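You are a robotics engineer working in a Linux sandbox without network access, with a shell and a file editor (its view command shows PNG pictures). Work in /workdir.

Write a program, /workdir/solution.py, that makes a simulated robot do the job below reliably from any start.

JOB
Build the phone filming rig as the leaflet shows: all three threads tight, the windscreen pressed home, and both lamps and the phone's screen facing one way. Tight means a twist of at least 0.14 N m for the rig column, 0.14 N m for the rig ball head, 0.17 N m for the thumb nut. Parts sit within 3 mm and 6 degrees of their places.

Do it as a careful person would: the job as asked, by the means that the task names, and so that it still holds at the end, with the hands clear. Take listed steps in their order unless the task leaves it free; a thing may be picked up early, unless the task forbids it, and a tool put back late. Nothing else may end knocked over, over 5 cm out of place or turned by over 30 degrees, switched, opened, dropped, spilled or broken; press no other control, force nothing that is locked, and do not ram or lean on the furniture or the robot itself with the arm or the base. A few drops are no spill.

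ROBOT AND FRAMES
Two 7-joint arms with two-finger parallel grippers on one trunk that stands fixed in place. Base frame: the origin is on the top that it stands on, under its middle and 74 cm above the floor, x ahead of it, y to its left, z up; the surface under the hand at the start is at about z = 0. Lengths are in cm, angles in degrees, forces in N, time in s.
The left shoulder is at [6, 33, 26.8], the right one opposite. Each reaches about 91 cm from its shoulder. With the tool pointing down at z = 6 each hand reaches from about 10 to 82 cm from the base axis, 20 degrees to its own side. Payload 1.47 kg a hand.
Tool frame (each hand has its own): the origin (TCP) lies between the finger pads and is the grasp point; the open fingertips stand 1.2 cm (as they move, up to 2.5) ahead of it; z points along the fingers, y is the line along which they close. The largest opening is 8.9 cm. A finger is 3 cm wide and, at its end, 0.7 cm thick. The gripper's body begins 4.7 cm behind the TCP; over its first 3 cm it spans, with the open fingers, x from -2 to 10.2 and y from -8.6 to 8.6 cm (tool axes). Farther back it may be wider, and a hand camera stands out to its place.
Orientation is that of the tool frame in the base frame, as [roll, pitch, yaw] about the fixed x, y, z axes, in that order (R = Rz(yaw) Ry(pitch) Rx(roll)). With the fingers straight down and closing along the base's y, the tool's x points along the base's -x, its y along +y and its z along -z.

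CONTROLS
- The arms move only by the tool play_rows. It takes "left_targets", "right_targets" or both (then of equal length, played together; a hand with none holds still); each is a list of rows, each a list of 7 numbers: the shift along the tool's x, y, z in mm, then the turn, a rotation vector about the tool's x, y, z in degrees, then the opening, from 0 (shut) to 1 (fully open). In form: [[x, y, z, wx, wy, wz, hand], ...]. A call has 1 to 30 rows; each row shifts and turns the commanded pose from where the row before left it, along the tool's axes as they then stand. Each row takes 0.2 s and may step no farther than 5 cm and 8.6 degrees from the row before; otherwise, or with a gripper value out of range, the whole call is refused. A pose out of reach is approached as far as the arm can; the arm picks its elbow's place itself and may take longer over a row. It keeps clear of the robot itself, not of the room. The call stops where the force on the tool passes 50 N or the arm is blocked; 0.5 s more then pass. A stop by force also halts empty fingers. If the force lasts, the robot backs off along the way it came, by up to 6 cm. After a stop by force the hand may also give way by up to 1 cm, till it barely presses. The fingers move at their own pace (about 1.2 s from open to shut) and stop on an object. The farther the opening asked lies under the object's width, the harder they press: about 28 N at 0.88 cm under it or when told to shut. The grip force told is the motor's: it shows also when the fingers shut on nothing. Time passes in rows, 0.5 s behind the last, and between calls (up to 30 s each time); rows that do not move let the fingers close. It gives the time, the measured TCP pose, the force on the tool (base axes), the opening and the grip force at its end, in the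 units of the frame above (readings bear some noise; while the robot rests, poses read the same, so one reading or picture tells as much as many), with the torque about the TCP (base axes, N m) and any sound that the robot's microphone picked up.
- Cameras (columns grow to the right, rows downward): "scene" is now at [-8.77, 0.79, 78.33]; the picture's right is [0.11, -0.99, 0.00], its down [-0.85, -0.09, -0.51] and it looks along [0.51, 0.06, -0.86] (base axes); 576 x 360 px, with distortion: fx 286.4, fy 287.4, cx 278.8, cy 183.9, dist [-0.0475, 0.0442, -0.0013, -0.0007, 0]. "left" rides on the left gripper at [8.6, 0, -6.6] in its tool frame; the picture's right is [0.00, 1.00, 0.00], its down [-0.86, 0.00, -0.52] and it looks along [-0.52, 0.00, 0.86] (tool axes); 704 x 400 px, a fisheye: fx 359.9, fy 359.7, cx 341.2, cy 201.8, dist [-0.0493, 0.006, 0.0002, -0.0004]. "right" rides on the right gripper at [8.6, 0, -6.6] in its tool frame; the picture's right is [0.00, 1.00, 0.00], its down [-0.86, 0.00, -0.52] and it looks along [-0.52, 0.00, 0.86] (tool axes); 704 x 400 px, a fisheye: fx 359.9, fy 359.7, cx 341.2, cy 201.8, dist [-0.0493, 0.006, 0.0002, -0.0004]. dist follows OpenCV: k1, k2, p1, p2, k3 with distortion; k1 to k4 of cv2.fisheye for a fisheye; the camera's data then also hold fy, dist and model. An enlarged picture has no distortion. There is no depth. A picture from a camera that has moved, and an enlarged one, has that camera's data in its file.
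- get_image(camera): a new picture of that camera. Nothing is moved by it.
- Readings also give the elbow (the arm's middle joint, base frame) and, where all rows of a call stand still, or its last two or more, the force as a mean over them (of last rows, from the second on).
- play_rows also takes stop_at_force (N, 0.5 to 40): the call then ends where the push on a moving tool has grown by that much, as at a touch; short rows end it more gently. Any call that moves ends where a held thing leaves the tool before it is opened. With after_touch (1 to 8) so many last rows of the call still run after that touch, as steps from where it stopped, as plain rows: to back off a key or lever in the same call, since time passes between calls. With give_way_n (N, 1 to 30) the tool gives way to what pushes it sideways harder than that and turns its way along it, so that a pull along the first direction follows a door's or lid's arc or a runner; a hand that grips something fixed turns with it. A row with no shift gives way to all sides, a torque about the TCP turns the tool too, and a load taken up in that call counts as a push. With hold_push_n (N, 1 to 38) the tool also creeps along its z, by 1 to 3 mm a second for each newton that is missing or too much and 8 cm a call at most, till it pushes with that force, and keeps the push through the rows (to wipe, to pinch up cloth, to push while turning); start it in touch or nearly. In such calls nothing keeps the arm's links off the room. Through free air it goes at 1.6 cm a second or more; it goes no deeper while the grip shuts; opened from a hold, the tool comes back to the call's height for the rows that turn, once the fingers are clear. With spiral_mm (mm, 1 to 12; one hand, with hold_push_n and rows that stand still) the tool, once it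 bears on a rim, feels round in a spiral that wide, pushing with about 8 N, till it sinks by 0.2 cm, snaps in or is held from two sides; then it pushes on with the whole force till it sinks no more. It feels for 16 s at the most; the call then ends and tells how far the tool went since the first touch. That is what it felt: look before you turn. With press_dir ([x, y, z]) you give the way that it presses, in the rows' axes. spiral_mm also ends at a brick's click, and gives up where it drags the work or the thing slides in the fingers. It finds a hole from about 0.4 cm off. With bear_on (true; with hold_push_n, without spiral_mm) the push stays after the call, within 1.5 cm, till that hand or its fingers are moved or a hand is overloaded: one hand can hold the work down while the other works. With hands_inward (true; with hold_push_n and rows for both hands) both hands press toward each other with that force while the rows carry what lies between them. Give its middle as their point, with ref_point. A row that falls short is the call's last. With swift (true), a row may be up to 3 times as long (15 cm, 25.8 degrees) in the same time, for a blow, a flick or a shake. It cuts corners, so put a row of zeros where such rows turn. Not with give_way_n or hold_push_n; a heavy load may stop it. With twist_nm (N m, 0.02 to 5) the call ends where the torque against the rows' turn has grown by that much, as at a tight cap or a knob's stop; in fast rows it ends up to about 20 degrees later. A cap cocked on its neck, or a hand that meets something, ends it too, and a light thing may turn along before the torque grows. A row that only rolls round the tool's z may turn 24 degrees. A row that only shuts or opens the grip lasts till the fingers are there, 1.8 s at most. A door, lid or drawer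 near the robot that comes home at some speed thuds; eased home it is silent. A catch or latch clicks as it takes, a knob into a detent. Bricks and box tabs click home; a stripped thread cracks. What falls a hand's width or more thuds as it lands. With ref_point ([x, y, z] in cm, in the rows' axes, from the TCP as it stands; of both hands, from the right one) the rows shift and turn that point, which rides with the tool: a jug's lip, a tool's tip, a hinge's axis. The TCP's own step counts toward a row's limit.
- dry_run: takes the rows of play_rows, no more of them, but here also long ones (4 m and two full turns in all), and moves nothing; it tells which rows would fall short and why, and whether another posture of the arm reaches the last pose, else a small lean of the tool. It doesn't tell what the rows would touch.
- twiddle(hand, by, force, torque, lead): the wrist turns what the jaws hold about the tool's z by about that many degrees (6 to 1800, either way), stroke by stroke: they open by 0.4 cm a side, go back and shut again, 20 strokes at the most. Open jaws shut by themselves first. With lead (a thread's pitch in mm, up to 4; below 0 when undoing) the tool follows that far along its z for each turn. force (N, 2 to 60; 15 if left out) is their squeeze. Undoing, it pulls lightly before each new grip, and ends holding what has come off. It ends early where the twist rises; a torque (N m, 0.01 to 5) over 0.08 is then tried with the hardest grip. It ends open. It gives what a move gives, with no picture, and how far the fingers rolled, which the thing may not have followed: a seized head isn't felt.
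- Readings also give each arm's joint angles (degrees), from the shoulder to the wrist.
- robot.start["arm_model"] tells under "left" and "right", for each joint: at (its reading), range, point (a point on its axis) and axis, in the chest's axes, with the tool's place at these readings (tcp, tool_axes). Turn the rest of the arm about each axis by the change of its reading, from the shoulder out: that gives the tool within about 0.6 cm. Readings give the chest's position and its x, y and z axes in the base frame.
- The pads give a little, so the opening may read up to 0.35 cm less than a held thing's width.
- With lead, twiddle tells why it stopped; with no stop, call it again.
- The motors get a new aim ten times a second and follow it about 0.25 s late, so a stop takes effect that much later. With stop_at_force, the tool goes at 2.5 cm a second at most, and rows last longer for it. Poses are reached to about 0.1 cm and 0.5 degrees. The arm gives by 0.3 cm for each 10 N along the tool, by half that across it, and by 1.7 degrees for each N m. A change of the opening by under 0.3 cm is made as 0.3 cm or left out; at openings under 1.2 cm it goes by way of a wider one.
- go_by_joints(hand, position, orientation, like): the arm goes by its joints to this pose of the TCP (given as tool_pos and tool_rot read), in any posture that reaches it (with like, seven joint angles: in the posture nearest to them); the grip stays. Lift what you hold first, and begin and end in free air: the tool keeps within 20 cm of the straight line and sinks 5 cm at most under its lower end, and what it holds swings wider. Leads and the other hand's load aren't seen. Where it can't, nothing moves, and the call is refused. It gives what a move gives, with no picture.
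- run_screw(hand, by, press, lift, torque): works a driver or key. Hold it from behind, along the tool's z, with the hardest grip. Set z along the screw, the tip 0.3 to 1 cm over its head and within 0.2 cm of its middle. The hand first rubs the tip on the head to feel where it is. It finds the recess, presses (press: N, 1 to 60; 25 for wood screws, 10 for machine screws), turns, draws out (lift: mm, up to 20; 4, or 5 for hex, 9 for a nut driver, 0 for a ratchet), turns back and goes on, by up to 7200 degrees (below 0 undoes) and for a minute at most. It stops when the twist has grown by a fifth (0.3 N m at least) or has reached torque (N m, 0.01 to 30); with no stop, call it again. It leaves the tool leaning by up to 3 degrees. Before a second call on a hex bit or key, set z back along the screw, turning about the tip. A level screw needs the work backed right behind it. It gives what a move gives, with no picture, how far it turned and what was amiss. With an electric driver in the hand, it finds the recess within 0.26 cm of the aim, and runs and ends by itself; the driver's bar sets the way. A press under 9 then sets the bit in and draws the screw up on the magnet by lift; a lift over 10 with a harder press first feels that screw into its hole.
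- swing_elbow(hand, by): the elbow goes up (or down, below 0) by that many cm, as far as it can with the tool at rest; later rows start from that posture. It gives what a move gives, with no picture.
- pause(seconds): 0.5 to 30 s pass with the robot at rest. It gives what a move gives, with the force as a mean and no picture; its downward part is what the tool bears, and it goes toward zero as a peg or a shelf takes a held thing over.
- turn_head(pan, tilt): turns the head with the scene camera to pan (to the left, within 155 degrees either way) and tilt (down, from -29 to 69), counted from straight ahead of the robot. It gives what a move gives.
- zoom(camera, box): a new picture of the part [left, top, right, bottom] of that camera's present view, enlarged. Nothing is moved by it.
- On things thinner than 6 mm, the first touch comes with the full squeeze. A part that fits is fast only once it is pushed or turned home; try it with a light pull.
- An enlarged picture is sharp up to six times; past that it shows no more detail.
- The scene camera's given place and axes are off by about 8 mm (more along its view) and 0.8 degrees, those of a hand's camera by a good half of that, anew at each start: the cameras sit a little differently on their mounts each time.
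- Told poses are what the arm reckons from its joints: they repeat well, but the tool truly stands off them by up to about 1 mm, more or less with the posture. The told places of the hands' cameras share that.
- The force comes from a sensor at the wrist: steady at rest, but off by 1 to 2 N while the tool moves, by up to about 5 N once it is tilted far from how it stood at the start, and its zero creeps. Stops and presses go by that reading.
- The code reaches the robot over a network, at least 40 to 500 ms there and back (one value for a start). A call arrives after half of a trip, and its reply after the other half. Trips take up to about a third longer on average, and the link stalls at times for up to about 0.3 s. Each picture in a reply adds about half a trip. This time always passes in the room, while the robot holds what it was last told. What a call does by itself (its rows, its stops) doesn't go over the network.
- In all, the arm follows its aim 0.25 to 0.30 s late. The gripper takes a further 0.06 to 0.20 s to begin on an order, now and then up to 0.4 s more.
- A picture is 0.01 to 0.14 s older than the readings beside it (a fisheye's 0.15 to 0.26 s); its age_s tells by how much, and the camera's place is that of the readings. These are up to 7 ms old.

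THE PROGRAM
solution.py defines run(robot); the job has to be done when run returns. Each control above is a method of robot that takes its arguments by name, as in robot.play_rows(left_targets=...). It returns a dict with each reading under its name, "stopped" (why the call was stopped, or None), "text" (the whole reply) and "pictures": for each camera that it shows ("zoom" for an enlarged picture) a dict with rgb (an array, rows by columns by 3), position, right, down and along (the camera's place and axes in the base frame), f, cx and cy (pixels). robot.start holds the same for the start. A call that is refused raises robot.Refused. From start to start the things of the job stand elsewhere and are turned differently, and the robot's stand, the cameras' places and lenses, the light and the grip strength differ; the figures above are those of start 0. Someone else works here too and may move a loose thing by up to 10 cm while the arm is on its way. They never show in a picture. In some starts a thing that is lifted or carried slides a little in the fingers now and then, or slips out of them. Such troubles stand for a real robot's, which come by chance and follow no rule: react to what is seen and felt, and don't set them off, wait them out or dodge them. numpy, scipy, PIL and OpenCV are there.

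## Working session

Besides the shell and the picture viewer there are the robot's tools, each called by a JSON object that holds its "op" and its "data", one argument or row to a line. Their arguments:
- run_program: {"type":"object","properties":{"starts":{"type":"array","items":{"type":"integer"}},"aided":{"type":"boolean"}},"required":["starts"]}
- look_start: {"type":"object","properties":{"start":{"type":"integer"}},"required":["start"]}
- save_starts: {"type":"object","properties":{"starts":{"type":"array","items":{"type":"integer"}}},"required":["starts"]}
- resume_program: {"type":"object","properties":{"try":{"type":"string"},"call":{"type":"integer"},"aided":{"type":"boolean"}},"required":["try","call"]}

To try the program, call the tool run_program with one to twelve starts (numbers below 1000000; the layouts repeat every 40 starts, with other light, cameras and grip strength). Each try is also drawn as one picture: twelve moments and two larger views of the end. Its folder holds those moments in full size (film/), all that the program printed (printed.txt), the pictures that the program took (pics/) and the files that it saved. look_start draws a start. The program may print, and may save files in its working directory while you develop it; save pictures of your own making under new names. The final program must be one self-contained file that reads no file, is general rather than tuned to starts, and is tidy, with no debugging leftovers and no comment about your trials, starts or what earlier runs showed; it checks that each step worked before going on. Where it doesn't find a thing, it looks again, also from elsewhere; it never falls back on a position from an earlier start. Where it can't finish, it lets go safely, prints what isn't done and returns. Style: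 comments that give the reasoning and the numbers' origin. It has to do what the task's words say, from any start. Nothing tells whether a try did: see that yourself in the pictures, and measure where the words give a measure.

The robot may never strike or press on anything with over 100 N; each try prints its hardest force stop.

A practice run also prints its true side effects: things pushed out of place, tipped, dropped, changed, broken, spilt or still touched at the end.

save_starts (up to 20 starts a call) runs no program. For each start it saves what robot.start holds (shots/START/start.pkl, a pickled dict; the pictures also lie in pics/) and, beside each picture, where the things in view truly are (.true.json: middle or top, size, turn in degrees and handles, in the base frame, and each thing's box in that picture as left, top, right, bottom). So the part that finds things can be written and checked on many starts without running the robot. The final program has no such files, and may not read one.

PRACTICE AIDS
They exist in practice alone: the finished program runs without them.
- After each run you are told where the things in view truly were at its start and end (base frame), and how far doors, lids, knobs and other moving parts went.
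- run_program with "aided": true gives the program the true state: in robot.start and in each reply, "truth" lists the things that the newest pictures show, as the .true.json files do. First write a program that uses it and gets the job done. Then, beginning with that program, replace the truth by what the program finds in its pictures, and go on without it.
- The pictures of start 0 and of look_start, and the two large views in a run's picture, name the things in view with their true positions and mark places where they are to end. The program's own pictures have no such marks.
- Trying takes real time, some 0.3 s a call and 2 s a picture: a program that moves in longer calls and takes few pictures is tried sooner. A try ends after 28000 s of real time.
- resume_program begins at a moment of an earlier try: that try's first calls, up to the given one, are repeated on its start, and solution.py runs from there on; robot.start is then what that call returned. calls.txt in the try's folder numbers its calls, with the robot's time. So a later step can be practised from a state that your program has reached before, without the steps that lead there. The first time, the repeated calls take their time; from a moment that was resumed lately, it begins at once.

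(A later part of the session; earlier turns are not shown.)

```bash
cd /workdir && cat src/65_mount.py src/70_job.py
```

```text
# ---------------------------------------------------------------- fitting parts to the rig

GIVE = np.array([0.015, 0.015, 0.04])  # cm for each newton: the arm's give, and along the tool the pads' too
# Where to try next when a part bears on a rim.  The chamfers catch it from about 1 mm off.
PECKS = [shift(), *[shift(*turn("z", a)[:2, 0] * r) for r, first in ((0.13, 90), (0.26, 45)) for a in first + np.array([0, 180, 90, 270])]]
# Pitch in mm, and the twist in N m that the job asks for.
THREADS = {"column": (1.5, 0.14), "ball head": (1.5, 0.14), "nut": (1.25, 0.17)}
EXTRA_TWIST = 0.06  # the wrist's reading is good to about 0.02 N m


def height_over(hand, goal):
    return (hand.T @ hand.hold)[2, 3] - goal[2, 3]


def touch_down(hand, goal, entry):
    """Lowers the held part, giving way to the side; gives the height over the goal at which it came to bear."""
    free = hand.rest()

    def sink(to, step):
        drop = height_over(hand, goal) - to
        return drop <= 0 or hand.slide(shift(z=-drop) @ hand.T, step, stop_at_force=3)

    for _ in range(6):
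        # The arm stops a quarter of a second late, so it creeps wherever a touch is likely.
        if sink(entry + 0.3, 0.2) and sink(entry - 0.5, 0.04) and sink(0.4, 0.12) and sink(-0.6, 0.04):
            break
        note("stop", height_over(hand, goal), hand.force - free)
        if height_over(hand, goal) < 0.45:
            break
        hand.go(shift(z=-0.12) @ hand.T)
        push = hand.rest() - free
        note("bears", height_over(hand, goal), push, hand.reading("wrist_torque"))
        if np.hypot(*push[:2]) > 0.7:
            hand.go(shift(*(push[:2] * GIVE[:2] + unit(push[:2]) * 0.02), 0.05) @ hand.T)
        elif push[2] > 2:
            break
    return height_over(hand, goal)


def pass_back_wall(hand, goal):
    """The cradle's back wall stands 8 mm higher than its sides.

    So the phone comes down in front of it, leans on it, and is guided by it into the slot.
    """
    for y, z in ((-0.25, 5.2), (-0.25, 4.4), (0.2, 4.4), (0.2, 3.4), (0, 3.4)):
        if not hand.slide(goal @ shift(0, y, z) @ inv(hand.hold), 0.07, stop_at_force=3):
            return


def lower_in(job, hand, goal, entry, deep_enough=None):
    """Sinks the held part into its seat.  Where it bears too high, it is lifted and tried a little to the side.

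    Heights are known to about 0.3 cm, and a part that is most of the way down a long slot slides home by itself.
    """
    deep_enough = deep_enough or max(0.4, entry / 5)
    for peck in PECKS:
        hand.slide(shift(z=entry + 0.5) @ goal @ peck @ inv(hand.hold), 0.5, stop_at_force=5)
        if hand.held.kind == "phone" and goal[2, 3] > 10:  # on the rig, and not back in the rack
            pass_back_wall(hand, goal @ peck)
        height = touch_down(hand, goal, entry)
        note("down", hand.held.name, height)
        if -0.45 < height < deep_enough:
            return
        hand.go(shift(z=entry + 1 - height) @ hand.T, 0.5)
        check_hold(job, hand)
    raise Trouble(f"the {hand.held.name} doesn't go into its seat", goal[:3, 3])


def set_in(job, step, hand, goal):
    """For the bar, the feet on their pegs, the filters and the phone: all rest in place by their weight."""
    part = hand.held
    if part.kind == "filter" and hand.grip.by_edges:
        lower_in(job, hand, goal, step.entry, LAST_SLIDE + 0.4)
        hand.go(shift(z=0.15) @ hand.T)
    else:
        lower_in(job, hand, goal, step.entry)
    open_hand(hand)
    part.T = goal
    draw_back(hand, part)


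def press_on(job, step, hand, goal):
    """Slips the windscreen over the microphone and presses it home with the shut fingers, till it snaps."""
    part = hand.held
    job.snapped = False
    lower_in(job, hand, goal, step.entry, step.entry - 1)
    hand.slide(goal @ inv(hand.hold), 0.1, stop_at_force=8)
    note("pushed", height_over(hand, goal), hand.force, job.snapped)
    open_hand(hand)
    draw_back(hand, part)
    hand.set_width(0)
    tip = goal @ shift(z=part.shape.all_corners[:, 2].max() + fingertip(0))
    home = pose(tip[:3, 3], hand.T[:3, :3])
    hand.go(shift(z=part.T[2, 3] - goal[2, 3] + 0.8) @ home, 0.5)
    if hand.slide(shift(z=-0.7) @ home, 0.1, stop_at_force=3):
        raise Trouble("the windscreen isn't on the microphone", goal[:3, 3])
    for force in (10, 17, 24, 31, 38):  # such a fit takes up to 35 N
        hand.play(np.zeros((12, 6)), hold_push_n=force)
        note("pressed", force, hand.T[2, 3] - home[2, 3], hand.force, job.snapped)
        if job.snapped:
            break
    hand.go(shift(z=4) @ home, 0.5)
    part.T = goal
    hand.set_width(hand.grip.open)


# -- threads

def wind_back(hand, to):
    """Rolls the tool till the wrist's last joint stands `to` degrees clockwise of its middle."""
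    by = to - hand.arm.roll_sense * math.degrees(hand.q[6])
    n = int(abs(by) / 20) + 1
    hand.play([[0, 0, 0, 0, 0, by / n]] * n)


def turn_held(hand, degrees, **options):
    """Turns the held part clockwise about its own axis."""
    n = math.ceil(degrees / 7)
    axis = upright(hand.T @ hand.hold)
    row = pose_twist(inv(hand.T) @ axis @ turn("z", -degrees / n) @ inv(axis) @ hand.T) * ROW_UNITS
    hand.play([row] * n, **options)


def start_thread(job, hand, goal, entry):
    """Gives the held part most of a turn under a light push, and tries with a pull whether it has caught."""
    for peck in PECKS[:5]:
        wind_back(hand, -170)
        spin = turn("z", heading((inv(goal) @ hand.T @ hand.hold)[:3, 0]))
        tool = goal @ peck @ spin @ inv(hand.hold)
        hand.go(shift(z=entry + 0.4) @ tool, 0.5)
        free = hand.rest()
        if hand.slide(shift(z=entry - 0.7) @ tool, 0.04, stop_at_force=3):
            break
        note("touch", height_over(hand, goal), hand.force - free)
        for _ in range(4):
            turn_held(hand, 80, hold_push_n=4)
            note("turn", height_over(hand, goal), hand.force - free, hand.reading("wrist_torque"), np.degrees(hand.q[6]))
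        for _ in range(4):  # till the tool bears nothing, so that the part's axis is the thread's
            push = hand.rest() - free
            note("ease", push)
            if np.linalg.norm(push) < 1:
                break
            hand.go(shift(*push * GIVE) @ hand.T)
        hand.go(shift(z=0.3) @ hand.T, 0.1)
        pull = (free - hand.rest())[2]
        note("pull", pull)
        if pull > 2:
            hand.go(shift(z=-0.3) @ hand.T, 0.1)
            return
        hand.go(shift(z=1) @ hand.T, 0.5)
        check_hold(job, hand)
    raise Trouble(f"the {hand.held.name}'s thread doesn't catch", goal[:3, 3])


def tighten(hand, twist):
    """Turns in small steps with the hardest grip till the wrist feels this twist; gives the most that it felt.

    The jaws slip over the nut's lobes, so they may have to turn by a whole lobe, 45 degrees, to bite.
    """
    def felt():
        hand.rest()
        return hand.reading("wrist_torque")[2]

    hand.set_width(hand.grip.width + 1)
    wind_back(hand, min(hand.arm.roll_sense * math.degrees(hand.q[6]) - 20, 90))
    zero, twists = (felt() + felt()) / 2, []
    hand.set_width(0)
    for _ in range(20):
        hand.play([[0, 0, 0, 0, 0, 3]])
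        twists.append(felt() - zero)
        if min(twists[-2:]) > twist - 0.02 and twists[-1] >= twist:
            break
    note("twists", np.array(twists), hand.width, hand.reading("grip_force"), hand.force)
    return max(twists)


def screw_on(job, step, hand, goal):
    part = hand.held
    pitch, asked = THREADS[part.name]
    start_thread(job, hand, goal, step.entry)
    part.on, axis = job.parts[step.on], hand.T @ hand.hold
    open_hand(hand)
    hand.go(shift(*axis[:3, 3]) @ shift(z=hand.grip.T[2, 3]) @ turn("z", heading(hand.T[:3, 0])) @ DOWN, 0.3)
    wind_back(hand, -90)
    part.T = goal
    for _ in range(4):  # four to five turns bring it home, and a call makes about three
        reply = hand.command("twiddle", hand=hand.side, by=1800, force=15, lead=pitch, torque=asked + 0.04)
        hand.opening = hand.width / FULL_WIDTH
        note("twiddle", reply["text"].split("\n")[-3:], hand.T[2, 3] - goal[2, 3] - hand.grip.T[2, 3])
        if reply["stopped"]:
            break
    twist = 0
    for _ in range(3):
        if twist < asked + EXTRA_TWIST / 2:
            twist = tighten(hand, asked + EXTRA_TWIST)
    open_hand(hand)
    draw_back(hand, part)
    if twist < asked:
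        raise Trouble(f"the {part.name} doesn't get tight")


def find_bar_again(job, hand):
    """The bar turns along clockwise as the nut gets tight."""
    bar = job.parts["bar"]
    views, before = [hand.look(corners(job.parts["nut"]), 6)], bar.T
    for yaw in range(-8, -180, -14):
        bar.T = before @ turn("z", yaw)
        with contextlib.suppress(Trouble):
            locate(job, [bar], views, (0.1, 0.1, 0.1, 6), 0.7)
            return
    bar.T = before


# ---------------------------------------------------------------- the job

# A step is given up after so many attempts, or when one and the same thing has gone wrong so often.
ATTEMPTS, SAME_TROUBLE = 14, 4


class Job:
    """The robot and all that is known of the table."""

    def __init__(self, robot):
        self.robot, self.readings = robot, robot.start
        self.parts = {name: Part(name) for name in ["base"] + [step.part for step in STEPS]}
        self.fixed = []  # the leaflet, the rack and the partition
        self.table = None  # which points of the grid are on the table
        self.floor = 0  # the height under which things may stand that are not known yet
        self.calibrated = False
        self.head_mount = np.eye(4)  # how the head's camera truly sits against its told pose
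        self.bar_yaw = 0
        self.snapped = False  # whether the microphone has heard a snap
        self.move = None  # the move that is under way
        self.done = []
        self.hands = [Hand(self, side) for side in ("left", "right")]

    def call(self, name, **arguments):
        reply = getattr(self.robot, name)(**arguments)
        if "left_tool_pos" in reply:
            self.readings = reply
        self.snapped |= any(line.startswith("heard") and "snap" in line for line in reply["text"].splitlines())
        return reply

    def other(self, hand):
        return self.hands[hand is self.hands[0]]

    def bodies(self):
        return [part for part in self.parts.values() if not part.lost] + self.fixed

    def steps_left(self):
        """The steps that are not done, or whose part has come off again."""
        return [step for step in STEPS if not (step.part in self.done and self.parts[step.part].fitted)]


def prepare(job, step):
    """Stands parts on free spots till nothing keeps the step's part from being fitted."""
    for _ in range(4):
        job.move = plan_preparation(job, step)
        if not job.move:
            return
        note("SHIFT", job.move.part.name, job.move.hand.side, job.move.cost, job.move.goal[:2, 3])
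        if job.move.grip.width:
            take(job, job.move)
            put_down(job, job.move.hand, job.move.goal, job.move.q[1])
        else:
            drag(job, job.move)


def fit_part(job, step):
    part = job.parts[step.part]
    if part.lost:
        raise Trouble(f"the {part.name} can't be found", job.parts["base"].middle())
    # The bar will overhang some of the table, so what is in its way is moved before it goes on.
    for later in job.steps_left()[1:] if part.kind == "bar" else []:
        prepare(job, later)
    prepare(job, step)
    job.move = plan_step(job, step) or (part.name not in THREADS and plan_step(job, step, upright_tool=False))
    if not job.move:
        raise Trouble(f"no hand can bring the {part.name} to its place", part.middle())
    hand = job.move.hand
    note("FIT", part.name, hand.side, job.move.cost, job.move.grip.width, np.degrees(job.move.q).round())
    take(job, job.move)
    goal = line_up(job, step, job.move)
    fasten = screw_on if part.name in THREADS else press_on if part.kind == "windscreen" else set_in
    fasten(job, step, hand, goal)
    part.T = place_of(job, step)
    if part.kind == "nut":
        find_bar_again(job, hand)
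    check_rest(job, hand, part)
    part.on = job.parts[step.on]


def put_back(job, hand):
    part = hand.held
    if part.name in RACK and lean(hand.origin) < 10:
        depth = EMPTY_RACK.all_corners[:, 2].max() - hand.origin[2, 3]
        hand.travel(shift(z=depth + 2) @ hand.origin @ inv(hand.hold))
        check_hold(job, hand)
        lower_in(job, hand, hand.origin, depth)
        open_hand(hand)
        part.T = hand.origin
        draw_back(hand, part)
    else:
        put_down(job, hand, hand.origin, job.move.q[0])


def free_hand(job, hand, first_try):
    """Puts back what the hand holds, and gets the fingers clear."""
    if hand.held:
        part = hand.held
        if not hand.slide(shift(z=3) @ hand.T, 0.4, stop_at_force=8):  # it is caught, so it won't fall
            open_hand(hand)
            draw_back(hand, part)
        elif first_try:
            put_back(job, hand)
        else:
            set_aside(job, hand)
            look_again(job, part.middle())
    elif not hand.parked and hand.gap_at(hand.room(), hand.q) < 2:
        hand.set_width(hand.width + 1)
        hand.slide(hand.T @ shift(z=-7), 0.7, stop_at_force=10)


def recover(job, trouble):
    """Frees the hands and looks at what has changed."""
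    if job.move:
        job.move.part.failed.append(job.move)
    for attempt in range(3):
        try:
            for hand in job.hands:
                free_hand(job, hand, attempt == 0)
            if trouble.where is not None:
                look_again(job, trouble.where)
            return
        except Trouble as more:
            print(f"While recovering: {more}.")
            trouble.where = trouble.where if more.where is None else more.where


def build(job):
    """Works through the steps, each in several attempts if need be, till all are done or one is given up."""
    troubles = collections.defaultdict(collections.Counter)
    while job.steps_left():
        step = job.steps_left()[0]
        checkpoint(job, step.part)
        try:
            fit_part(job, step)
            job.done.append(step.part)
        except Trouble as trouble:
            print(f"Fitting the {step.part}: {trouble}.")
            count = troubles[step.part]
            count[str(trouble)] += 1
            recover(job, trouble)
            # A thread that has caught can't be taken off again by a mere lift.
            if (count.total() >= ATTEMPTS or count[str(trouble)] >= SAME_TROUBLE or job.parts[step.part].fitted
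                    or any(hand.held for hand in job.hands)):
                return


def let_go_safely(job):
    """Sets down whatever is still held, and draws the arms in."""
    for hand in job.hands:
        with contextlib.suppress(Trouble):
            if hand.held:
                set_aside(job, hand)
            hand.park()


def run(robot):
    job = Job(robot)
    try:
        survey(job)
        choose_bar_yaw(job)
        build(job)
    except Exception as error:  # whatever it is, the hands still have to be freed
        print(f"Stopped: {error}.")
        note(__import__("traceback").format_exc())
    let_go_safely(job)
    left = [step.part for step in job.steps_left()]
    print("Not done: " + ", ".join(left) + "." if left else "The rig is built.")
```

```bash
cd /workdir && cat src/45_grips.py src/50_plan.py
```

```text
# ---------------------------------------------------------------- where to grip, and with which hand

class Grip:
    """A way to hold a part: the tool's pose in the part's frame, and the part's width there, or its range."""

    def __init__(self, T, width, cost, by_edges=False):
        self.T, self.cost, self.by_edges = T, cost, by_edges
        self.least, self.width = np.min(width), np.max(width)
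        self.open = min(self.width + (1.2 if self.width < 1 else 1.8), FULL_WIDTH)  # on the way there and back

    def holds(self, width):
        """Whether jaws that shut to this width have the part.  The pads give by up to 0.35 cm."""
        return self.least - min(0.45, self.least / 2) < width < self.width + 0.5

    def over_table(self, T):
        """How high the fingers are, shut or open, with the part at this pose."""
        return min(box_floor(T @ self.T, gripper_boxes(width)[:4]).min() + spare
                   for width, spare in ((self.width, 0), (self.open, 0.1)))


# Where the jaws can close on a part: a point that the pads are to cover, the axis of closing, the
# width there, how far the fingertips may reach past the point, and a cost for the poorer ones.
# Those that cost MAKESHIFT or more are only for getting a part out of an awkward spot.
# The foam squashes to about half, and the ball head's knob may or may not come between the jaws.
MAKESHIFT = 3
HANDLES = {
    "column": [((0, 0, 4.6), "y", 2.4, 1.2, 0), ((0, 0, 2), "y", 2.4, 1.2, 3), ((0, 0, 3.35), "z", 6.7, 0.9, 4)],
    "ball head": [((0, 0, 5.75), "y", 3.95, 1.5, 0), ((0, 0, 1.9), "y", (3.5, 4.7), 1.2, 4), ((0, 0, 3.08), "z", 6.15, -0.5, 3)],
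    "bar": [*[((x, 0, z), "y", 2.8, z - 0.3, abs(x) / 2 + 3 * (z - 0.8)) for x in (0, -3.5, 3.5) for z in (0.8, 1.3)],
            *[((x, y, 0.6), "z", 1.2, 0.5, 3 + abs(x) / 2) for x in (0, -3.5, 3.5) for y in (-0.9, 0.9)],
            ((0, 0, 0.4), "y", 2.8, 0.5, 3)],
    "nut": [((0, 0, 1.45), "y", 2.4, 0.8, 0), ((0, 0, 1.0), "y", 2.4, 0.3, 3)],
    "lamp": [((0, 0.1, 5.2), "x", 5.8, 1.0, 0), ((0, -0.1, 5.2), "y", (2.2, 2.8), 1.0, 0.5)],
    "cradle": [((0, 0.69, 5.8), "y", 0.42, 1.0, 0), ((0, 0.1, 5.2), "x", 8.1, 1.0, 3)],
    "microphone": [((0, 0, 6.0), "y", 1.9, 1.2, 0)],
    "windscreen": [((0, 0, 2.6), "y", (1.5, 3.4), 1.0, 0), ((0, 0, 2.35), "z", (2, 4.7), 1.0, 4)],
    "phone": [((0, 0, 13.0), "y", 0.86, 1.2, 0), *[((x, 0, z), "y", 0.86, 1.0, 3) for x in (-2.4, 2.4) for z in (3, 7.4, 12)]],
    "filter": [((0, 0, 5.6), "y", 0.3, 0.6, 0)],
}
# A flat part that has fallen is taken by its side edges, with the pads' lowest corners: at which
# height of the part, its width there, and the tool's tilts.  An upright tool would cover more than a filter's tab.
EDGES = {"phone": [(8.5, 7.2, (0, 25, 35, 45, 55))], "cradle": [(5.0, 8.1, (25, 35, 45, 55))],
         "filter": [(5.9, 2.2, (25, 35, 45, 55)), (2.6, 5.1, (0, 25))]}
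ROUND = ("column", "ball head", "nut", "windscreen")
# The turns about its z axis after which a part is the same again.
SPINS = {**{kind: range(0, 360, 30) for kind in ROUND}, "microphone": (0, 90, 180, 270), "bar": (0, 180),
         "filter": (0, 180), "lamp": (0,), "cradle": (0,), "phone": (0,)}


class Part(Body):
    def __init__(self, name):
        self.name, self.kind = name, "filter" if "filter" in name else name.rstrip(" 12")
        super().__init__(SHAPES[name.rstrip(" 12")], np.eye(4))
        self.spins = [turn("z", a) for a in SPINS.get(self.kind, (0,))]
        self.rests = [T for T in rests(self.shape, self.spins) if name not in RACK or T[2, 2] > -0.1]
        self.lost = True  # whether it has to be looked for
        self.askew = False  # whether it may lie on top of something, or lean on it
        self.on = None  # the part of the rig that carries it
        self.failed = []  # the moves that did not work out
        self.mistaken = []  # the poses at which a close look did not find it

    def stack(self):
        """The parts from the bottom up to this one."""
        return (self.on.stack() if self.on else []) + [self]

    @property
    def fitted(self):
        return self.stack()[0].kind == "base"


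def from_above(point, closing):
    """The tool at a point with this line of closing, and pointing down as well as it then can."""
    down = unit(closing * closing[2] - UP)
    return pose(point, np.column_stack([np.cross(closing, down), closing, down]))


def grips_for(part):
    """The grips that a part offers as it lies: jaws about level, and the tool at most 65 degrees from vertical."""
    grips, spins, T = [], part.spins, part.T
    if part.kind in ROUND and abs(T[2, 2]) < 0.97:
        spins = [turn("z", heading(T[2, :2]))]  # it lies or leans: the one spin that makes its y axis level
    for (point, axis, width, depth, cost), spin in itertools.product(HANDLES[part.kind], spins):
        for sign in (1, -1) if len(spins) == 1 else (1,):
            closing, widest = sign * (T @ spin)[:3, "xyz".index(axis)], np.max(width)
            for tilt in (0, -25, 25, -35, 35, -45, 45, -55, 55, -65, 65) if abs(closing[2]) < 0.7 else ():
                tool = from_above(apply(T @ spin, point), closing) @ turn("y", tilt) @ shift(z=depth - fingertip(widest))
                # The fingers stay 1.5 mm off the table, as long as enough of the pads still covers the point.
                back = max(0.15 - box_floor(tool, gripper_boxes(widest)[:2]).min(), 0) / -tool[2, 2]
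                if back < max(depth, 0) + 0.1:
                    grips.append(Grip(inv(T) @ tool @ shift(z=-back), width, cost + 4 * closing[2] ** 2))
    for z, width, tilts in EDGES.get(part.kind, ()) if lean(T) > 20 and abs(T[2, 0]) < 0.6 else ():
        for sign, tilt in itertools.product((1, -1), sorted({*tilts, *(-t for t in tilts)})):
            tool = from_above(apply(T, (0, 0, z)) + 0.1 * UP, sign * T[:3, 0]) @ turn("y", tilt)
            grips.append(Grip(inv(T) @ tool @ shift(1.5 * np.sign(tilt), 0, -fingertip(width)), width, MAKESHIFT, True))
    # A long part may be in the way of the gripper's body or camera.
    return [g for g in grips if box_distance(apply(inv(g.T), part.shape.cloud()[::4]), gripper_boxes(g.width)[8:]).min() > 0.8]


def presses_on(part):
    """Where the shut fingers can press on the middle of a part's top, as grips of no width."""
    over = apply(part.T, part.shape.centroid) + 10 * UP
    (depth,), _ = part.shape.cast(apply(inv(part.T), over), -part.T[None, 2, :3])
    tools = [shift(*(over - depth * UP)) @ turn("z", yaw) @ DOWN @ turn("y", tilt) @ shift(1.5 * np.sign(tilt), 0, -fingertip(0))
             for yaw in range(0, 360, 30) for tilt in (0, -30, 30, -45, 45, -60, 60) if np.isfinite(depth)]
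    return [Grip(inv(part.T) @ tool, 0, 0) for tool in tools]


def retreat(part, grip):
    """How far the tool has to back along its z axis till the open fingers are clear of the part."""
    c = apply(inv(grip.T), part.shape.cloud())
    between = (abs(c[:, 0]) < 2.2) & (abs(c[:, 1]) < grip.open / 2 + 2)
    return max(fingertip(grip.open) - c[between, 2].min(initial=9) + 1, 3)


class Move:
    """A plan: one hand takes a part by a grip and brings it to a goal."""

    def __init__(self, part, hand, grip, goal, cost, q):
        self.part, self.hand, self.grip, self.cost = part, hand, grip, cost
        self.start, self.goal, self.q = part.T, goal, q  # q: the arm's postures at these two

    def way_cost(self, room):
        """What the straight ways at both ends add to the cost: back along the tool, and upward with the part."""
        cost, arm = 0, self.hand.arm
        for T, q, rise in zip((self.start, self.goal), self.q, (3, 7.2)):
            tool = T @ self.grip.T
            poses = np.array([tool, tool @ shift(z=-retreat(self.part, self.grip) - 1), shift(z=rise) @ tool])
            postures, arrived = arm.descend(poses, np.tile(q, (3, 1)), 12)
            gap = min(room.arm_gap(*stance, self.grip.open) for stance in zip(postures, poses))
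            if not arrived.all() or gap < 1 or room.hand_gap(poses[1], self.grip.open) < 0.5:
                return np.inf
            cost += max(arm.strain(postures).max() - arm.strain(q), 0) + 2 * max(1 - gap / 5, 0) ** 2
        return cost


def stances(hand, room, poses, grips):
    """What it costs a hand to hold a part at each pose by the grip beside it, and the arm's postures."""
    cost, q = np.full(len(grips), np.inf), np.zeros((len(grips), 7))
    for i, (T, grip) in enumerate(zip(poses, grips)):
        tool = T @ grip.T
        if tool[2, 2] > -0.4 or grip.over_table(T) < 0.1:
            continue
        wide, narrow = room.hand_gap(tool, grip.open), room.hand_gap(tool, grip.width)
        if wide > 0.15 and narrow > 0.15:
            gap = min(wide, room.hand_gap(tool @ shift(z=-3), grip.open), room.hand_gap(tool @ shift(z=-7), grip.open))
            if gap > 0.15:
                cost[i] = 2 * max(1 - gap / 2.5, 0) ** 2
    good = np.nonzero(np.isfinite(cost))[0]
    if len(good):
        q[good], strain = hand.arm.solve([poses[i] @ grips[i].T for i in good])
        cost[good] += strain
    return cost, q


def plan_move(job, part, goals, upright_tool=False, offer=grips_for):
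    """The easiest move that brings the part to one of the goals, which differ only in yaw; or None."""
    grips = [g for g in offer(part) if (goals[0] @ g.T)[2, 2] < (-0.995 if upright_tool else -0.4)
             and not (upright_tool and g.cost >= MAKESHIFT)]
    options = []
    for hand in job.hands:
        room = hand.room(without=[part], planning=True)
        take, q_take = stances(hand, room, [part.T] * len(grips), grips)
        for i, grip in enumerate(grips):  # what has failed is tried again only when little else is left
            take[i] += grip.cost + sum(1 + 2 * (apart(m.grip.T, grip.T)[1] < 20) for m in part.failed
                                       if m.hand is hand and apart(m.start, part.T)[0] < 1.5)
        best = [i for i in np.argsort(take)[:max(8, 72 // len(goals))] if np.isfinite(take[i])]
        # Where the fingers would meet the table first, the part is let go up to 7 mm above it.
        pairs = [(i, shift(z=np.clip(0.15 - grips[i].over_table(goal), 0, 0.7)) @ goal)
                 for i, goal in itertools.product(best, goals)]
        give, q_give = stances(hand, room, [T for _, T in pairs], [grips[i] for i, _ in pairs])
        for (i, goal), cost, q in zip(pairs, give, q_give):
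            tilts = (part.T @ grips[i].T)[2, 2] + (goal @ grips[i].T)[2, 2] + 2
            total = take[i] + cost + 2 * tilts + 0.1 * abs(q - q_take[i]).max() + 6 * (goal - goals[0])[2, 3]
            if np.isfinite(total):
                options.append((Move(part, hand, grips[i], goal, total, (q_take[i], q)), room))
    best, least = None, np.inf
    for move, room in sorted(options, key=lambda o: o[0].cost)[:60]:
        if move.cost < least - 0.1:
            move.cost += move.way_cost(room)
            if move.cost < least:
                best, least = move, move.cost
    return best


# ---------------------------------------------------------------- the order of work

# The leaflet's steps: a part, the part that takes it, its seat there, and how far above that seat
# the two first meet.  Seen from the front, the white lamp and the phone are on the left.
Step = collections.namedtuple("Step", "part on seat entry")
STEPS = (
    Step("column", "base", shift(z=2.0), 0.76),
    Step("ball head", "column", shift(z=6.0), 0.76),
    Step("bar", "ball head", shift(z=6.15), 1.75),
    Step("nut", "ball head", shift(z=7.35), 0.59),
    *[Step(name, "bar", shift(x, 0, 1.2), 1.2) for name, x in zip(("lamp 1", "cradle", "microphone", "lamp 2"), PEGS)],
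    Step("windscreen", "microphone", shift(z=4.5), 3.1),
    Step("white filter", "lamp 1", shift(0, -1.2, 2.0), 4.7),
    Step("phone", "cradle", shift(z=2.2), 4.8),
    Step("orange filter", "lamp 2", shift(0, -1.2, 2.0), 4.7),
)
# Leaning fingers that hold a filter by its edges meet the lamp early, and it slides the last bit by itself.
LAST_SLIDE = 1.8


def place_of(job, step):
    """Where a step's part belongs.  The bar may point any way, and sets the way for the rest."""
    T = job.parts[step.on].T @ step.seat
    return shift(*T[:3, 3]) @ turn("z", job.bar_yaw) if step.part == "bar" else T


@contextlib.contextmanager
def imagined(poses):
    """Lets a plan be made as if some parts were at these poses."""
    real = {part: part.T for part in poses}
    try:
        for part, T in poses.items():
            part.T = T
        yield
    finally:
        for part, T in real.items():
            part.T = T


def rig_before(job, last=None):
    """The poses that the parts still to be fitted before a step will have by then."""
    poses = {}
    for step in itertools.takewhile(lambda s: s is not last, STEPS):
        if not job.parts[step.part].fitted:
            with imagined(poses):
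                place = place_of(job, step)
            poses[job.parts[step.part]] = place
    return poses


def plan_step(job, step, upright_tool=True):
    """The move that will fit a step's part when its turn has come, or None."""
    part = job.parts[step.part]
    with imagined(rig_before(job, step)):
        place = upright(place_of(job, step))
        if part.kind == "filter" and lean(part.T) > 20:
            place = shift(z=LAST_SLIDE) @ place
        return plan_move(job, part, [place @ spin for spin in part.spins], upright_tool)


def choose_bar_yaw(job):
    """The rig is to face as the leaflet does, unless the hands could then not bring the rack's things to it."""
    lamps = [job.parts[name] for name in ("lamp 1", "lamp 2")]
    for swing in (0, 25, -25, 50, -50, 90, 0):
        job.bar_yaw = heading(job.fixed[0].T[:3, 0]) + swing
        if all(plan_step(job, step) for step in STEPS if step.part in RACK):
            break
    if not any(lamp.lost for lamp in lamps):  # each lamp goes to the nearer end
        lamps[0].T, lamps[1].T = sorted((lamp.T for lamp in lamps), key=lambda T: T[:, 3] @ turn("z", job.bar_yaw)[:, 0])


def spot_costs(job, part):
    """For each point of the grid: how poor a spot it is for the part, and the room there once the rig is finished."""
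    things = [b for b in job.bodies() if b is not part] + [Body(p.shape, T) for p, T in rig_before(job).items()]
    cells = ((np.concatenate([b.cloud() for b in things])[:, :2] - GRID[0, 0]) / CELL).round().astype(int)
    free = job.table.astype(np.uint8)
    free[tuple(cells[((cells >= 0) & (cells < free.shape)).all(1)].T)] = 0
    clearance = cv2.distanceTransform(free, cv2.DIST_L2, 5) * CELL
    # An arm works best from 30 to 55 cm off its shoulder, and 12 cm of room suit any grip.
    reach = np.min([abs(np.linalg.norm(GRID - hand.arm.shoulder[:2], axis=2) - 42) for hand in job.hands], 0)
    cost = (0.3 * np.maximum(12 - clearance, 0) + 0.15 * np.maximum(reach - 12, 0) + 0.15 * np.maximum(20 - GRID[..., 0], 0)
            + 0.02 * sum(np.linalg.norm(GRID - body.middle()[:2], axis=2) for body in (part, job.parts["base"])))
    return cost, clearance


def free_spots(job, part, count=12):
    """Spots on the table with room for a hand all round; the best first."""
    cost, clearance = spot_costs(job, part)
    cost[clearance < 5.5] = np.inf
    for _ in range(count):
        spot = GRID[np.unravel_index(cost.argmin(), cost.shape)]
        if np.isfinite(cost.min()):
            yield shift(*spot)
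        cost[np.linalg.norm(GRID - spot, axis=2) < 9] = np.inf


def plan_shift(job, part, attitudes, then, good):
    """A move that sets the part on a free spot, such that `then` finds a plan afterwards; or None.

    `attitudes` gives the poses to choose from at a spot.  The move's cost takes in that of the
    plan after it, and the search ends early if it is as low as `good`.
    """
    room, found = job.hands[0].room(without=[part], planning=True), []
    for spot in free_spots(job, part):
        goals = [T for T in attitudes(spot) if room.load_gap(Body(part.shape, T)) > 2]
        move = plan_move(job, part, goals) if goals else None
        if move:
            with imagined({part: move.goal}):
                after = then()
            if after:
                move.cost += after.cost + 0.2 * len(found)
                found.append(move)
                if move.cost < good or len(found) == 3:
                    break
    return min(found, key=lambda m: m.cost, default=None)


def plan_laying(job, part, then):
    """A move that lays the part on a free spot with its top toward a shoulder, such that `then` finds a plan; or None."""
    spins = [turn("z", a) for a in range(0, 360, 3)] if part.kind in ROUND and lean(part.T) < 160 else part.spins
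    rest = max((T @ spin for T in part.rests if abs(T[2, 2]) < 0.7 for spin in spins), key=lambda T: T[2, :3] @ part.T[2, :3])
    rest = settled(part.shape, turn("z", -heading(rest[:3, 2])) @ rest)

    def lying(spot):
        return [spot @ turn("z", heading(hand.arm.shoulder - spot[:3, 3]) + a) @ rest
                for hand in job.hands for a in (0, 30, -30)]

    return plan_shift(job, part, lying, then, 4)


def plan_standing(job, part, then):
    """The first of the moves that stand the part on a free spot, such that `then` finds a plan; or None.

    A lying part is stood up with a tool that leans 45 degrees one way and then the other.  That is
    easy only if its top points at the shoulder, so it may first have to be laid down that way round.
    """
    def stand():
        return plan_shift(job, part, lambda spot: [spot @ turn("z", a) for a in range(0, 360, 30)], then, 3.5)

    direct = stand()
    if lean(part.T) < 45 or direct and direct.cost < 4:
        return direct
    laid = plan_laying(job, part, stand)
    return laid if laid and (not direct or laid.cost + 1 < direct.cost) else direct


def plan_rolling(job, part, then):
    """A move that rolls the bar toward its underside and past the point where it tips by itself; or None.

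    From its side that is 30 degrees, and from its pegs 12.  The fingers must not end up under it.
    """
    def afterwards():
        with imagined({part: on_table(part.T) @ rest}):
            return then() if lean(rest) < 5 else plan_rolling(job, part, then)

    # The angles at which it is let go, and at which it then comes to rest.
    side = math.copysign(1, part.T[2, 1])
    for angles in ((155, 130), (-155, -130)) if lean(part.T) > 160 else ((50, 0), (90, 90)) if lean(part.T) > 110 else ((50, 0),):
        rolled, rest = (settled(part.shape, turn("x", side * angle)) for angle in angles)
        move = plan_shift(job, part, lambda spot: [spot @ turn("z", a) @ rolled for a in range(0, 360, 20)], afterwards, 16)
        if move:
            return move
    return None


def plan_drag(job, part):
    """For a low part that no grip gets at: a move that drags it toward the open with the fingertips on it, or None."""
    if np.ptp(part.cloud()[:, 2]) > 4.5:
        return None
    cost, clearance = spot_costs(job, part)
    way = GRID - part.middle()[:2]
    length = np.linalg.norm(way, axis=2)
    cost = np.where((length > 4) & (length < 16) & (clearance > 3), cost + 0.05 * length, np.inf)
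    room = job.hands[0].room(without=[part], planning=True)
    tightest = min(room.load_gap(part), 0.5) - 0.2
    for _ in range(16):
        if not np.isfinite(cost.min()):
            break
        best = way[np.unravel_index(cost.argmin(), cost.shape)]
        cost[np.linalg.norm(way - best, axis=2) < 4] = np.inf
        poses = [shift(*best * share) @ part.T for share in np.linspace(0, 1, 12)]
        if all(room.load_gap(Body(part.shape, T)) > tightest for T in poses):
            presses = [g for g in presses_on(part) if all(room.hand_gap(T @ g.T, 0) > 0.5 for T in poses[::2])]
            move = plan_move(job, part, poses[-1:], offer=lambda _: presses)
            if move:
                return move
    return None


def plan_preparation(job, step):
    """The next move that is needed before the step's part can be fitted from straight above, or None.

    A part that lies, or that the rig will overhang, is stood on a free spot.  If a neighbour leaves
    no room for the fingers, that one is moved first.  A flat part can't stand, and goes in with a leaning tool.
    """
    part = job.parts[step.part]
    if part.lost or plan_step(job, step):
        return None
    if part.name in RACK:
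        leaning = functools.partial(plan_step, job, step, upright_tool=False)
        return None if lean(part.T) < 20 or leaning() else plan_laying(job, part, leaning) or plan_drag(job, part)

    def plan_part():
        set_right = plan_rolling if part.kind == "bar" and lean(part.T) > 40 else plan_standing
        return plan_step(job, step) or set_right(job, part, lambda: plan_step(job, step))

    move = plan_part()
    loose = [p for p in job.parts.values() if not (p.fitted or p.lost or p is part or p.name in RACK)]
    for other in sorted(loose, key=lambda p: np.linalg.norm(p.middle() - part.middle()))[:3]:
        if not move:
            with imagined({other: shift(z=-100)}):
                helps = plan_part()
            move = helps and plan_standing(job, other, plan_part)
    return move or plan_drag(job, part)
```

```bash
cd /workdir && cat dev/devlib.py dev/pv.py dev/offl.py dev/fake.py dev/sm.py dev/ed.py
```

```text
import pickle,base64,zlib,time
np.set_printoptions(suppress=True,linewidth=250)
DEV=dict(n=0,t=0,limit=3000,save=True,quiet=False)
LOG=[]
def note(*a):
    o=[]
    for x in a:
        if isinstance(x,Fit): o.append('q%.2f n%d '%(x.quality,x.count)+(str(np.concatenate([x.moved[:3],np.degrees(x.moved[3:])]).round(2)) if hasattr(x,'moved') else ''))
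        elif isinstance(x,np.ndarray): o.append(str(x.round(2)))
        elif isinstance(x,float): o.append('%.2f'%x)
        else: o.append(str(x))
    line='[%d %.0f] '%(DEV['n'],DEV['t'])+' '.join(' '.join(o).split())
    if DEV['save']: open('log.txt','a').write(line+'\n')
    elif not DEV['quiet']: print(line)
    LOG.append(line)
_print=print
def print(*a,**k):
    if DEV['save']: note('PRINT',*a)
    _print(*a,**k)
_call=Job.call
def dev_call(s,name,**kw):
    Q0=[np.degrees(h.q).round(1).tolist() for h in s.hands]
    try: r=_call(s,name,**kw)
    except s.robot.Refused as e:
        note('REFUSED',name,e,*([kw['hand'],np.degrees(s.hands[kw['hand']=='right'].q),np.array(kw['like']),np.array(kw['position'])] if name=='go_by_joints' else []))
        if name=='go_by_joints' and DEV['save']: open('legs.txt','a').write(repr((0,kw['hand'],[np.degrees(h.q).round(1).tolist() for h in s.hands],kw['like']))+'\n')
        raise
    if name=='go_by_joints' and DEV['save']: open('legs.txt','a').write(repr((1,kw['hand'],Q0,kw['like'],r[kw['hand']+'_joint angles']))+'\n')
    DEV['n']+=1
    if DEV['n']>DEV['limit']: raise SystemExit('dev call limit')
    DEV['t']=r.get('t',DEV['t'])
    if r.get('stopped') and 'changed by as much' not in r['stopped']: note('stopped:',r['stopped'])
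    for l in r['text'].splitlines():
        if l.startswith('heard'): note(l)
    if DEV['save'] and 'zoom' in r.get('pictures',{}):
        pic=r['pictures']['zoom']; h=s.hands[kw['camera']=='right']
        pickle.dump(dict(pic={k:v for k,v in pic.items() if k!='rgb'},jpg=cv2.imencode('.jpg',pic['rgb'][...,::-1],[1,96])[1],T=h.T,width=h.width,side=h.side,mount=h.mount,q=[g.q for g in s.hands],
            parts={n:p.T for n,p in s.parts.items() if not p.lost},held=h.held and h.held.name),open('p%04d.pkl'%DEV['n'],'wb'))
    return r
Job.call=dev_call
def checkpoint(job,name):
    if not DEV['save']: return
    d=dict(n=DEV['n'],start={k:v for k,v in job.robot.start.items() if k in('arm_model','chest position','chest axes')},lens={h.side:{k:(v if k!='rgb' else v.shape) for k,v in h.lens.items()} for h in job.hands},
        readings={k:v for k,v in job.readings.items() if k not in('pictures','truth','text','arm_model')},
        parts={n:(p.T,p.on and p.on.name,p.lost) for n,p in job.parts.items()},fixed=[b.T for b in job.fixed],job={k:getattr(job,k) for k in('table','floor','calibrated','bar_yaw','done')},
        hands=[{k:getattr(h,k) for k in('T','bias','mount','opening','table_colour')} for h in job.hands])
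    pickle.dump(d,open('ck_%s.pkl'%name.replace(' ',''),'wb')); note('checkpoint',name)
def restore(robot,blob):
    d=pickle.loads(zlib.decompress(base64.b64decode(blob)))
    class Rb:
        def __getattr__(s,k): return getattr(robot,k)
    rb=Rb(); rb.start={**d['readings'],**d['start'],'pictures':{s:{**l,'rgb':np.zeros(l['rgb'],np.uint8)} for s,l in d['lens'].items()}}
    job=Job(rb); DEV['n']=d['n']; job.__dict__.update(d['job'])
    for n,(T,on,lost) in d['parts'].items(): p=job.parts[n]; p.T,p.on,p.lost=T,on and job.parts[on],lost
    job.fixed=[Body(s,T) for s,T in zip((LEAFLET,EMPTY_RACK,PARTITION),d['fixed'])]
    for h,s in zip(job.hands,d['hands']):
        h.__dict__.update(s)
        if h.table_colour[0]>20: h.table_colour=colour_measures(h.table_colour)
    return job
View.rgb=property(lambda s:s.smooth)
"""pv.py run cols size n n n ... : saved pictures with the parts as believed just before"""
from offl import *
from mont import mont
def mkpart(n,T):
    p=Part(n); p.T=T; p.lost=False; return p
def loadp(run,n):
    d=glob.glob(f'/workdir/runs/*{run}*')[0] if '/' not in run else run
    r=pickle.load(open(f'{d}/p{int(n):04d}.pkl','rb')); pic={**r['pic'],'rgb':cv2.imdecode(r['jpg'],1)[...,::-1]}
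    v=View(pic,r['mount']); v.tool=v.told@inv(CAMERA); v.gripper=gripper_body(v.tool,r['width']); v.parts={n:mkpart(n,T) for n,T in r['parts'].items()}; v.side=r['side']; v.q=r['q']; v.held=r['held']; v.width=r['width']; return v
def overlay(view,bodies,others=(),gamma=.7):
    im=(255*(view.rgb[...,::-1]/255)**gamma).astype(np.uint8).copy()
    for b in bodies:
        if not view.inside(view.project(b.middle()),-300): continue
        e=Edges(view,b,[o for o in list(bodies)+list(others) if o is not b],0.15)
        pl,st=e.nearest(np.zeros(len(e.uv)),2*e.tolerance)
        for u,p,s,su in zip(e.uv,pl,st,e.sure):
            ok=abs(p)<1.5*e.tolerance and s>.2
            cv2.circle(im,tuple((u*16).astype(int)),22,((0,255,0) if su else (255,255,0)) if ok else (0,0,255),-1,cv2.LINE_AA,4)
    return im
if __name__=='__main__':
    ims=[]
    for n in sys.argv[4:]:
        v=loadp(sys.argv[1],n); im=overlay(v,list(v.parts.values())); cv2.putText(im,n,(10,40),0,1.3,(255,0,0),3); ims.append(im)
    mont(ims,int(sys.argv[2]),int(sys.argv[3]))
import sys,glob,os; sys.path.insert(0,'/workdir/dev')
for _f in sorted(glob.glob('/workdir/src/*.py'))+['/workdir/dev/devlib.py']: exec(compile(open(_f).read(),_f,'exec'))
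DEV['save']=False
ALL=pickle.load(open('/workdir/dev/allT.pkl','rb'))
class FakeRobot:
    class Refused(Exception): pass
    def __init__(s,n): s.start=pickle.load(open(f'/workdir/shots/{n}/start.pkl','rb'))
def load_ck(f): return restore(FakeRobot(0),base64.b64encode(zlib.compress(open(f,'rb').read())))
NAMES={'cross bar':'bar','video lamp':'lamp','white lamp filter':'white filter','orange lamp filter':'orange filter','phone cradle':'cradle','teal phone':'phone','rig microphone':'microphone','rig column':'column','rig ball head':'ball head','thumb nut':'nut','foam windscreen':'windscreen','weighted rig base':'base'}
def from_truth(job,truth):
    for t in truth:
        if t['name']=='leaflet':
            if t['centre'][0]<85: leaf=Body(LEAFLET,shift(*t['centre'][:2])@turn('z',t['yaw']))
            continue
        n=NAMES[t['name']]
        if n=='lamp': n='lamp 1' if job.parts['lamp 1'].lost else 'lamp 2'
        p=job.parts[n]; T=pose(t['centre'])@turn('z',t['yaw']+(90 if n=='windscreen' else 0))@turn('x',t['tilt'])@shift(*-p.shape.middle)
        if n=='ball head': T=T@shift(-.45,0,0)
        T[2,3]+=(-apply(T,p.shape.all_corners)[:,2].min()) if n not in RACK else 0
        p.T,p.lost=T,False
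    job.fixed=[leaf,Body(EMPTY_RACK,job.parts['orange filter'].T@shift(0,.5,-1.6)),Body(PARTITION,leaf.T@shift(y=12))]
    L=apply(inv(leaf.T),np.dstack([GRID,0*GRID[...,0]])); b=job.parts['base'].T[:2,3]
    job.table=(L[...,1]<11)&(GRID[...,0]>0)&(abs(GRID[...,1]-b[1])<45); job.calibrated=True
    for foot in [np.zeros(3)]+[h.arm.shoulder for h in job.hands]: job.table&=np.linalg.norm(GRID-foot[:2],axis=2)>8
def truth_job(n,robot=None):
    job=Job(robot or FakeRobot(n%40)); from_truth(job,ALL[n%40]); return job
"""kinematic fake: fake.py layouts..."""
import offl
from offl import *
class Kin(FakeRobot):
    def __init__(s,n):
        super().__init__(n); s.r={k:v for k,v in s.start.items() if k not in('pictures',)}; s.arm={h:Arm(s.start,h) for h in('left','right')}; s.r['t']=0; s.job=None; s.bad=[]
        s.q={h:np.radians(s.r[h+'_joint angles']) for h in s.arm}; s.sync()
    def sync(s,**k):
        for h,a in s.arm.items():
            T=a.forward(s.q[h][None])[0][0]; s.r[h+'_tool_pos']=T[:3,3].tolist(); s.r[h+'_tool_rot']=Rotation.from_matrix(T[:3,:3]).as_euler('xyz',degrees=True).tolist(); s.r[h+'_joint angles']=np.degrees(s.q[h]).tolist()
        return {**s.r,'stopped':None,'text':'',**k}
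    def dry_run(s,**k): return dict(text='ok')
    def pause(s,seconds): s.r['t']+=seconds+.3; return s.sync()
    def go_by_joints(s,hand,position,orientation,like):
        T=pose(position,Rotation.from_euler('xyz',orientation,degrees=True).as_matrix()); q,ok=s.arm[hand].descend(T[None],np.radians(like)[None],6)
        o='left' if hand=='right' else 'right'; ob=s.arm[o].balls(s.q[o])
        for u in np.linspace(0,1,12)[1:]:
            qq=s.q[hand]+(q[0]-s.q[hand])*u; TT=s.arm[hand].forward(qq[None])[0][0]
            if min(ball_gap(s.arm[hand].balls(qq)[1:],ob),(box_distance(apply(inv(TT),ob[:,:3]),gripper_boxes(5)).min(1)-ob[:,3]).min())<5: raise s.Refused('other arm')
        s.r['t']+=1.5+abs(q[0]-s.q[hand]).max(); s.q[hand]=q[0]; return s.sync()
    def play_rows(s,**k):
        for h,a in s.arm.items():
            rows=k.get(h+'_targets')
            if rows:
                T=a.forward(s.q[h][None])[0][0]; q=s.q[h][None]
                for i,r in enumerate(rows):
                    T=T@twist_pose(np.array(r[:6])/ROW_UNITS)
                    if i%6==5 or i==len(rows)-1:
                        q,ok=a.descend(T[None],q,6)
                        if not ok[0]: s.bad.append('short'); note('SHORT',h,T[:3,3],np.degrees(q[0]).round())
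                s.q[h]=q[0]; w=rows[-1][6]*FULL_WIDTH; hand=s.job.hands[h=='right']
                s.r[h+'_width']=max(w,s.job.move.grip.width) if s.job.move and s.job.move.hand is hand else w; s.r['t']+=.2*len(rows)+.8
        return s.sync()
class DummyFit:
    def __init__(s,views,body,*a): s.T=body.T; s.quality=s.newest=1.; s.count=0
class DV: pass
def zoom(s,c,h):
    v=DV(); v.gripper=gripper_body(s.T,s.width); v.eye=(s.T@CAMERA)[:3,3]; s.job.robot.r['t']+=1.5; return v
def fasten(job,step,hand,goal):
    p=hand.held
    if p.name in THREADS:
        hand.go(shift(z=1.2)@goal@inv(hand.hold)); wind_back(hand,-170); turn_held(hand,320); wind_back(hand,0)
    else: hand.go(goal@inv(hand.hold))
    open_hand(hand); p.T=goal; draw_back(hand,p)
def fb(job,hand): job.parts['bar'].T=job.parts['bar'].T@turn('z',-8)
def la(job,p): note('LOOK AGAIN')
offl.Fit=DummyFit; Hand.zoom=zoom; offl.screw_on=offl.press_on=offl.set_in=fasten; offl.find_bar_again=fb; offl.look_again=la
_pd=offl.put_down
def pd(job,hand,goal,q):
    _s=Hand.slide
    def sl(s,g,step=2.,**o): return _s(s,shift(z=.5)@g if o.get('stop_at_force')==2.5 else g,step,**o)
    Hand.slide=sl
    try: _pd(job,hand,goal,q)
    finally: Hand.slide=_s
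offl.put_down=pd; offl.check_way_round=lambda *a: None
def dr(job,move):
    hand=move.hand; job.other(hand).park(); hand.set_width(0); tool=shift(z=.7)@move.part.T@move.grip.T; hand.travel(tool@shift(z=-3),move.q[0]); hand.go(tool); hand.go(shift(z=.7)@move.goal@move.grip.T); move.part.T=move.goal; hand.go(hand.T@shift(z=-4)); note('PRINT','drag',lean(hand.T@DOWN))
offl.drag=dr
offl.print=lambda *a: note('PRINT',*a)
def one(n,verbose=False):
    DEV['quiet']=not verbose; DEV['n']=0; LOG.clear(); r=Kin(n); job=r.job=truth_job(n,r); t=time.time()
    for h in job.hands: r.q[h.side]=PARKED.copy()
    job.readings=r.sync()
    for h in job.hands: h.T=h.told()
    choose_bar_yaw(job); build(job)
    let_go_safely(job)
    s=''
    for l in LOG:
        w=l.split('] ',1)[1].split()
        if w[0] in('FIT','SHIFT'):
            i=[x in('left','right') for x in w].index(True); s+=' %s%s:%s%.1f'%('>' if w[0]=='SHIFT' else '',''.join(x[:3] for x in w[1:i])[:4],w[i][0].upper(),float(w[i+1]))
        elif w[0] in('PRINT','SHORT','REFUSED'):
            m=' {'+' '.join(w[1:]).replace('Fitting the ','').replace('there is ','')[:50]+'}'
            if not s.endswith(m): s+=m
    _print(n,'OK' if len(job.done)==12 else 'FAIL','%.0fs'%(time.time()-t),'yaw%d'%job.bar_yaw,s,flush=True); return job
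_print=offl._print
if __name__=='__main__':
    for n in sys.argv[1:]: one(int(n),len(sys.argv)==2 and 'V' in os.environ)
"""sm.py run_prefix : one-line-per-start summary of dev logs"""
import sys,glob,re
for d in sorted(glob.glob('/workdir/runs/%s*'%sys.argv[1])):
    try: L=open(d+'/log.txt').read().splitlines()
    except FileNotFoundError: print(d,'no log'); continue
    s=''; lowq=[]
    for l in L:
        n=l[1:].split()[0]; w=l.split('] ',1)[1].split()
        if w[0] in('FIT','SHIFT'):
            i=[x in('left','right') for x in w].index(True); s+=' %s%s:%s'%('>' if w[0]=='SHIFT' else '',''.join(x[:3] for x in w[1:i])[:4],w[i][0].upper())
        elif w[0] in('PRINT','REFUSED','stopped:') or w[0].startswith('heard') and 'snap' not in l:
            m=' {%s@%s}'%(' '.join(w[1:] if w[0]=='PRINT' else w).replace('Fitting the ','').replace('there is ','')[:70 if w[0]!='REFUSED' else 7],n); s+=m
        elif w[0]=='down' and not -.4<float(w[-1])<.25 and 'winds' not in l: s+=' [peck %s@%s]'%(w[-1],n)
        elif w[0]=='pull' and float(w[1])<=2: s+=' [nocatch@%s]'%n
        elif w[0] in('measure','hold'):
            q=float(re.search(r' q([\d.]+)',l).group(1))
            if q<.72: s+=' (%s%.2f@%s)'%(w[0][0],q,n)
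    print(d.split('/')[-1],L[-1].split(']')[0]+']',s)
def sub(f,a,b):
    f='/workdir/src/'+f; s=open(f).read(); assert s.count(a)==1,(f,a,s.count(a)); open(f,'w').write(s.replace(a,b))
```

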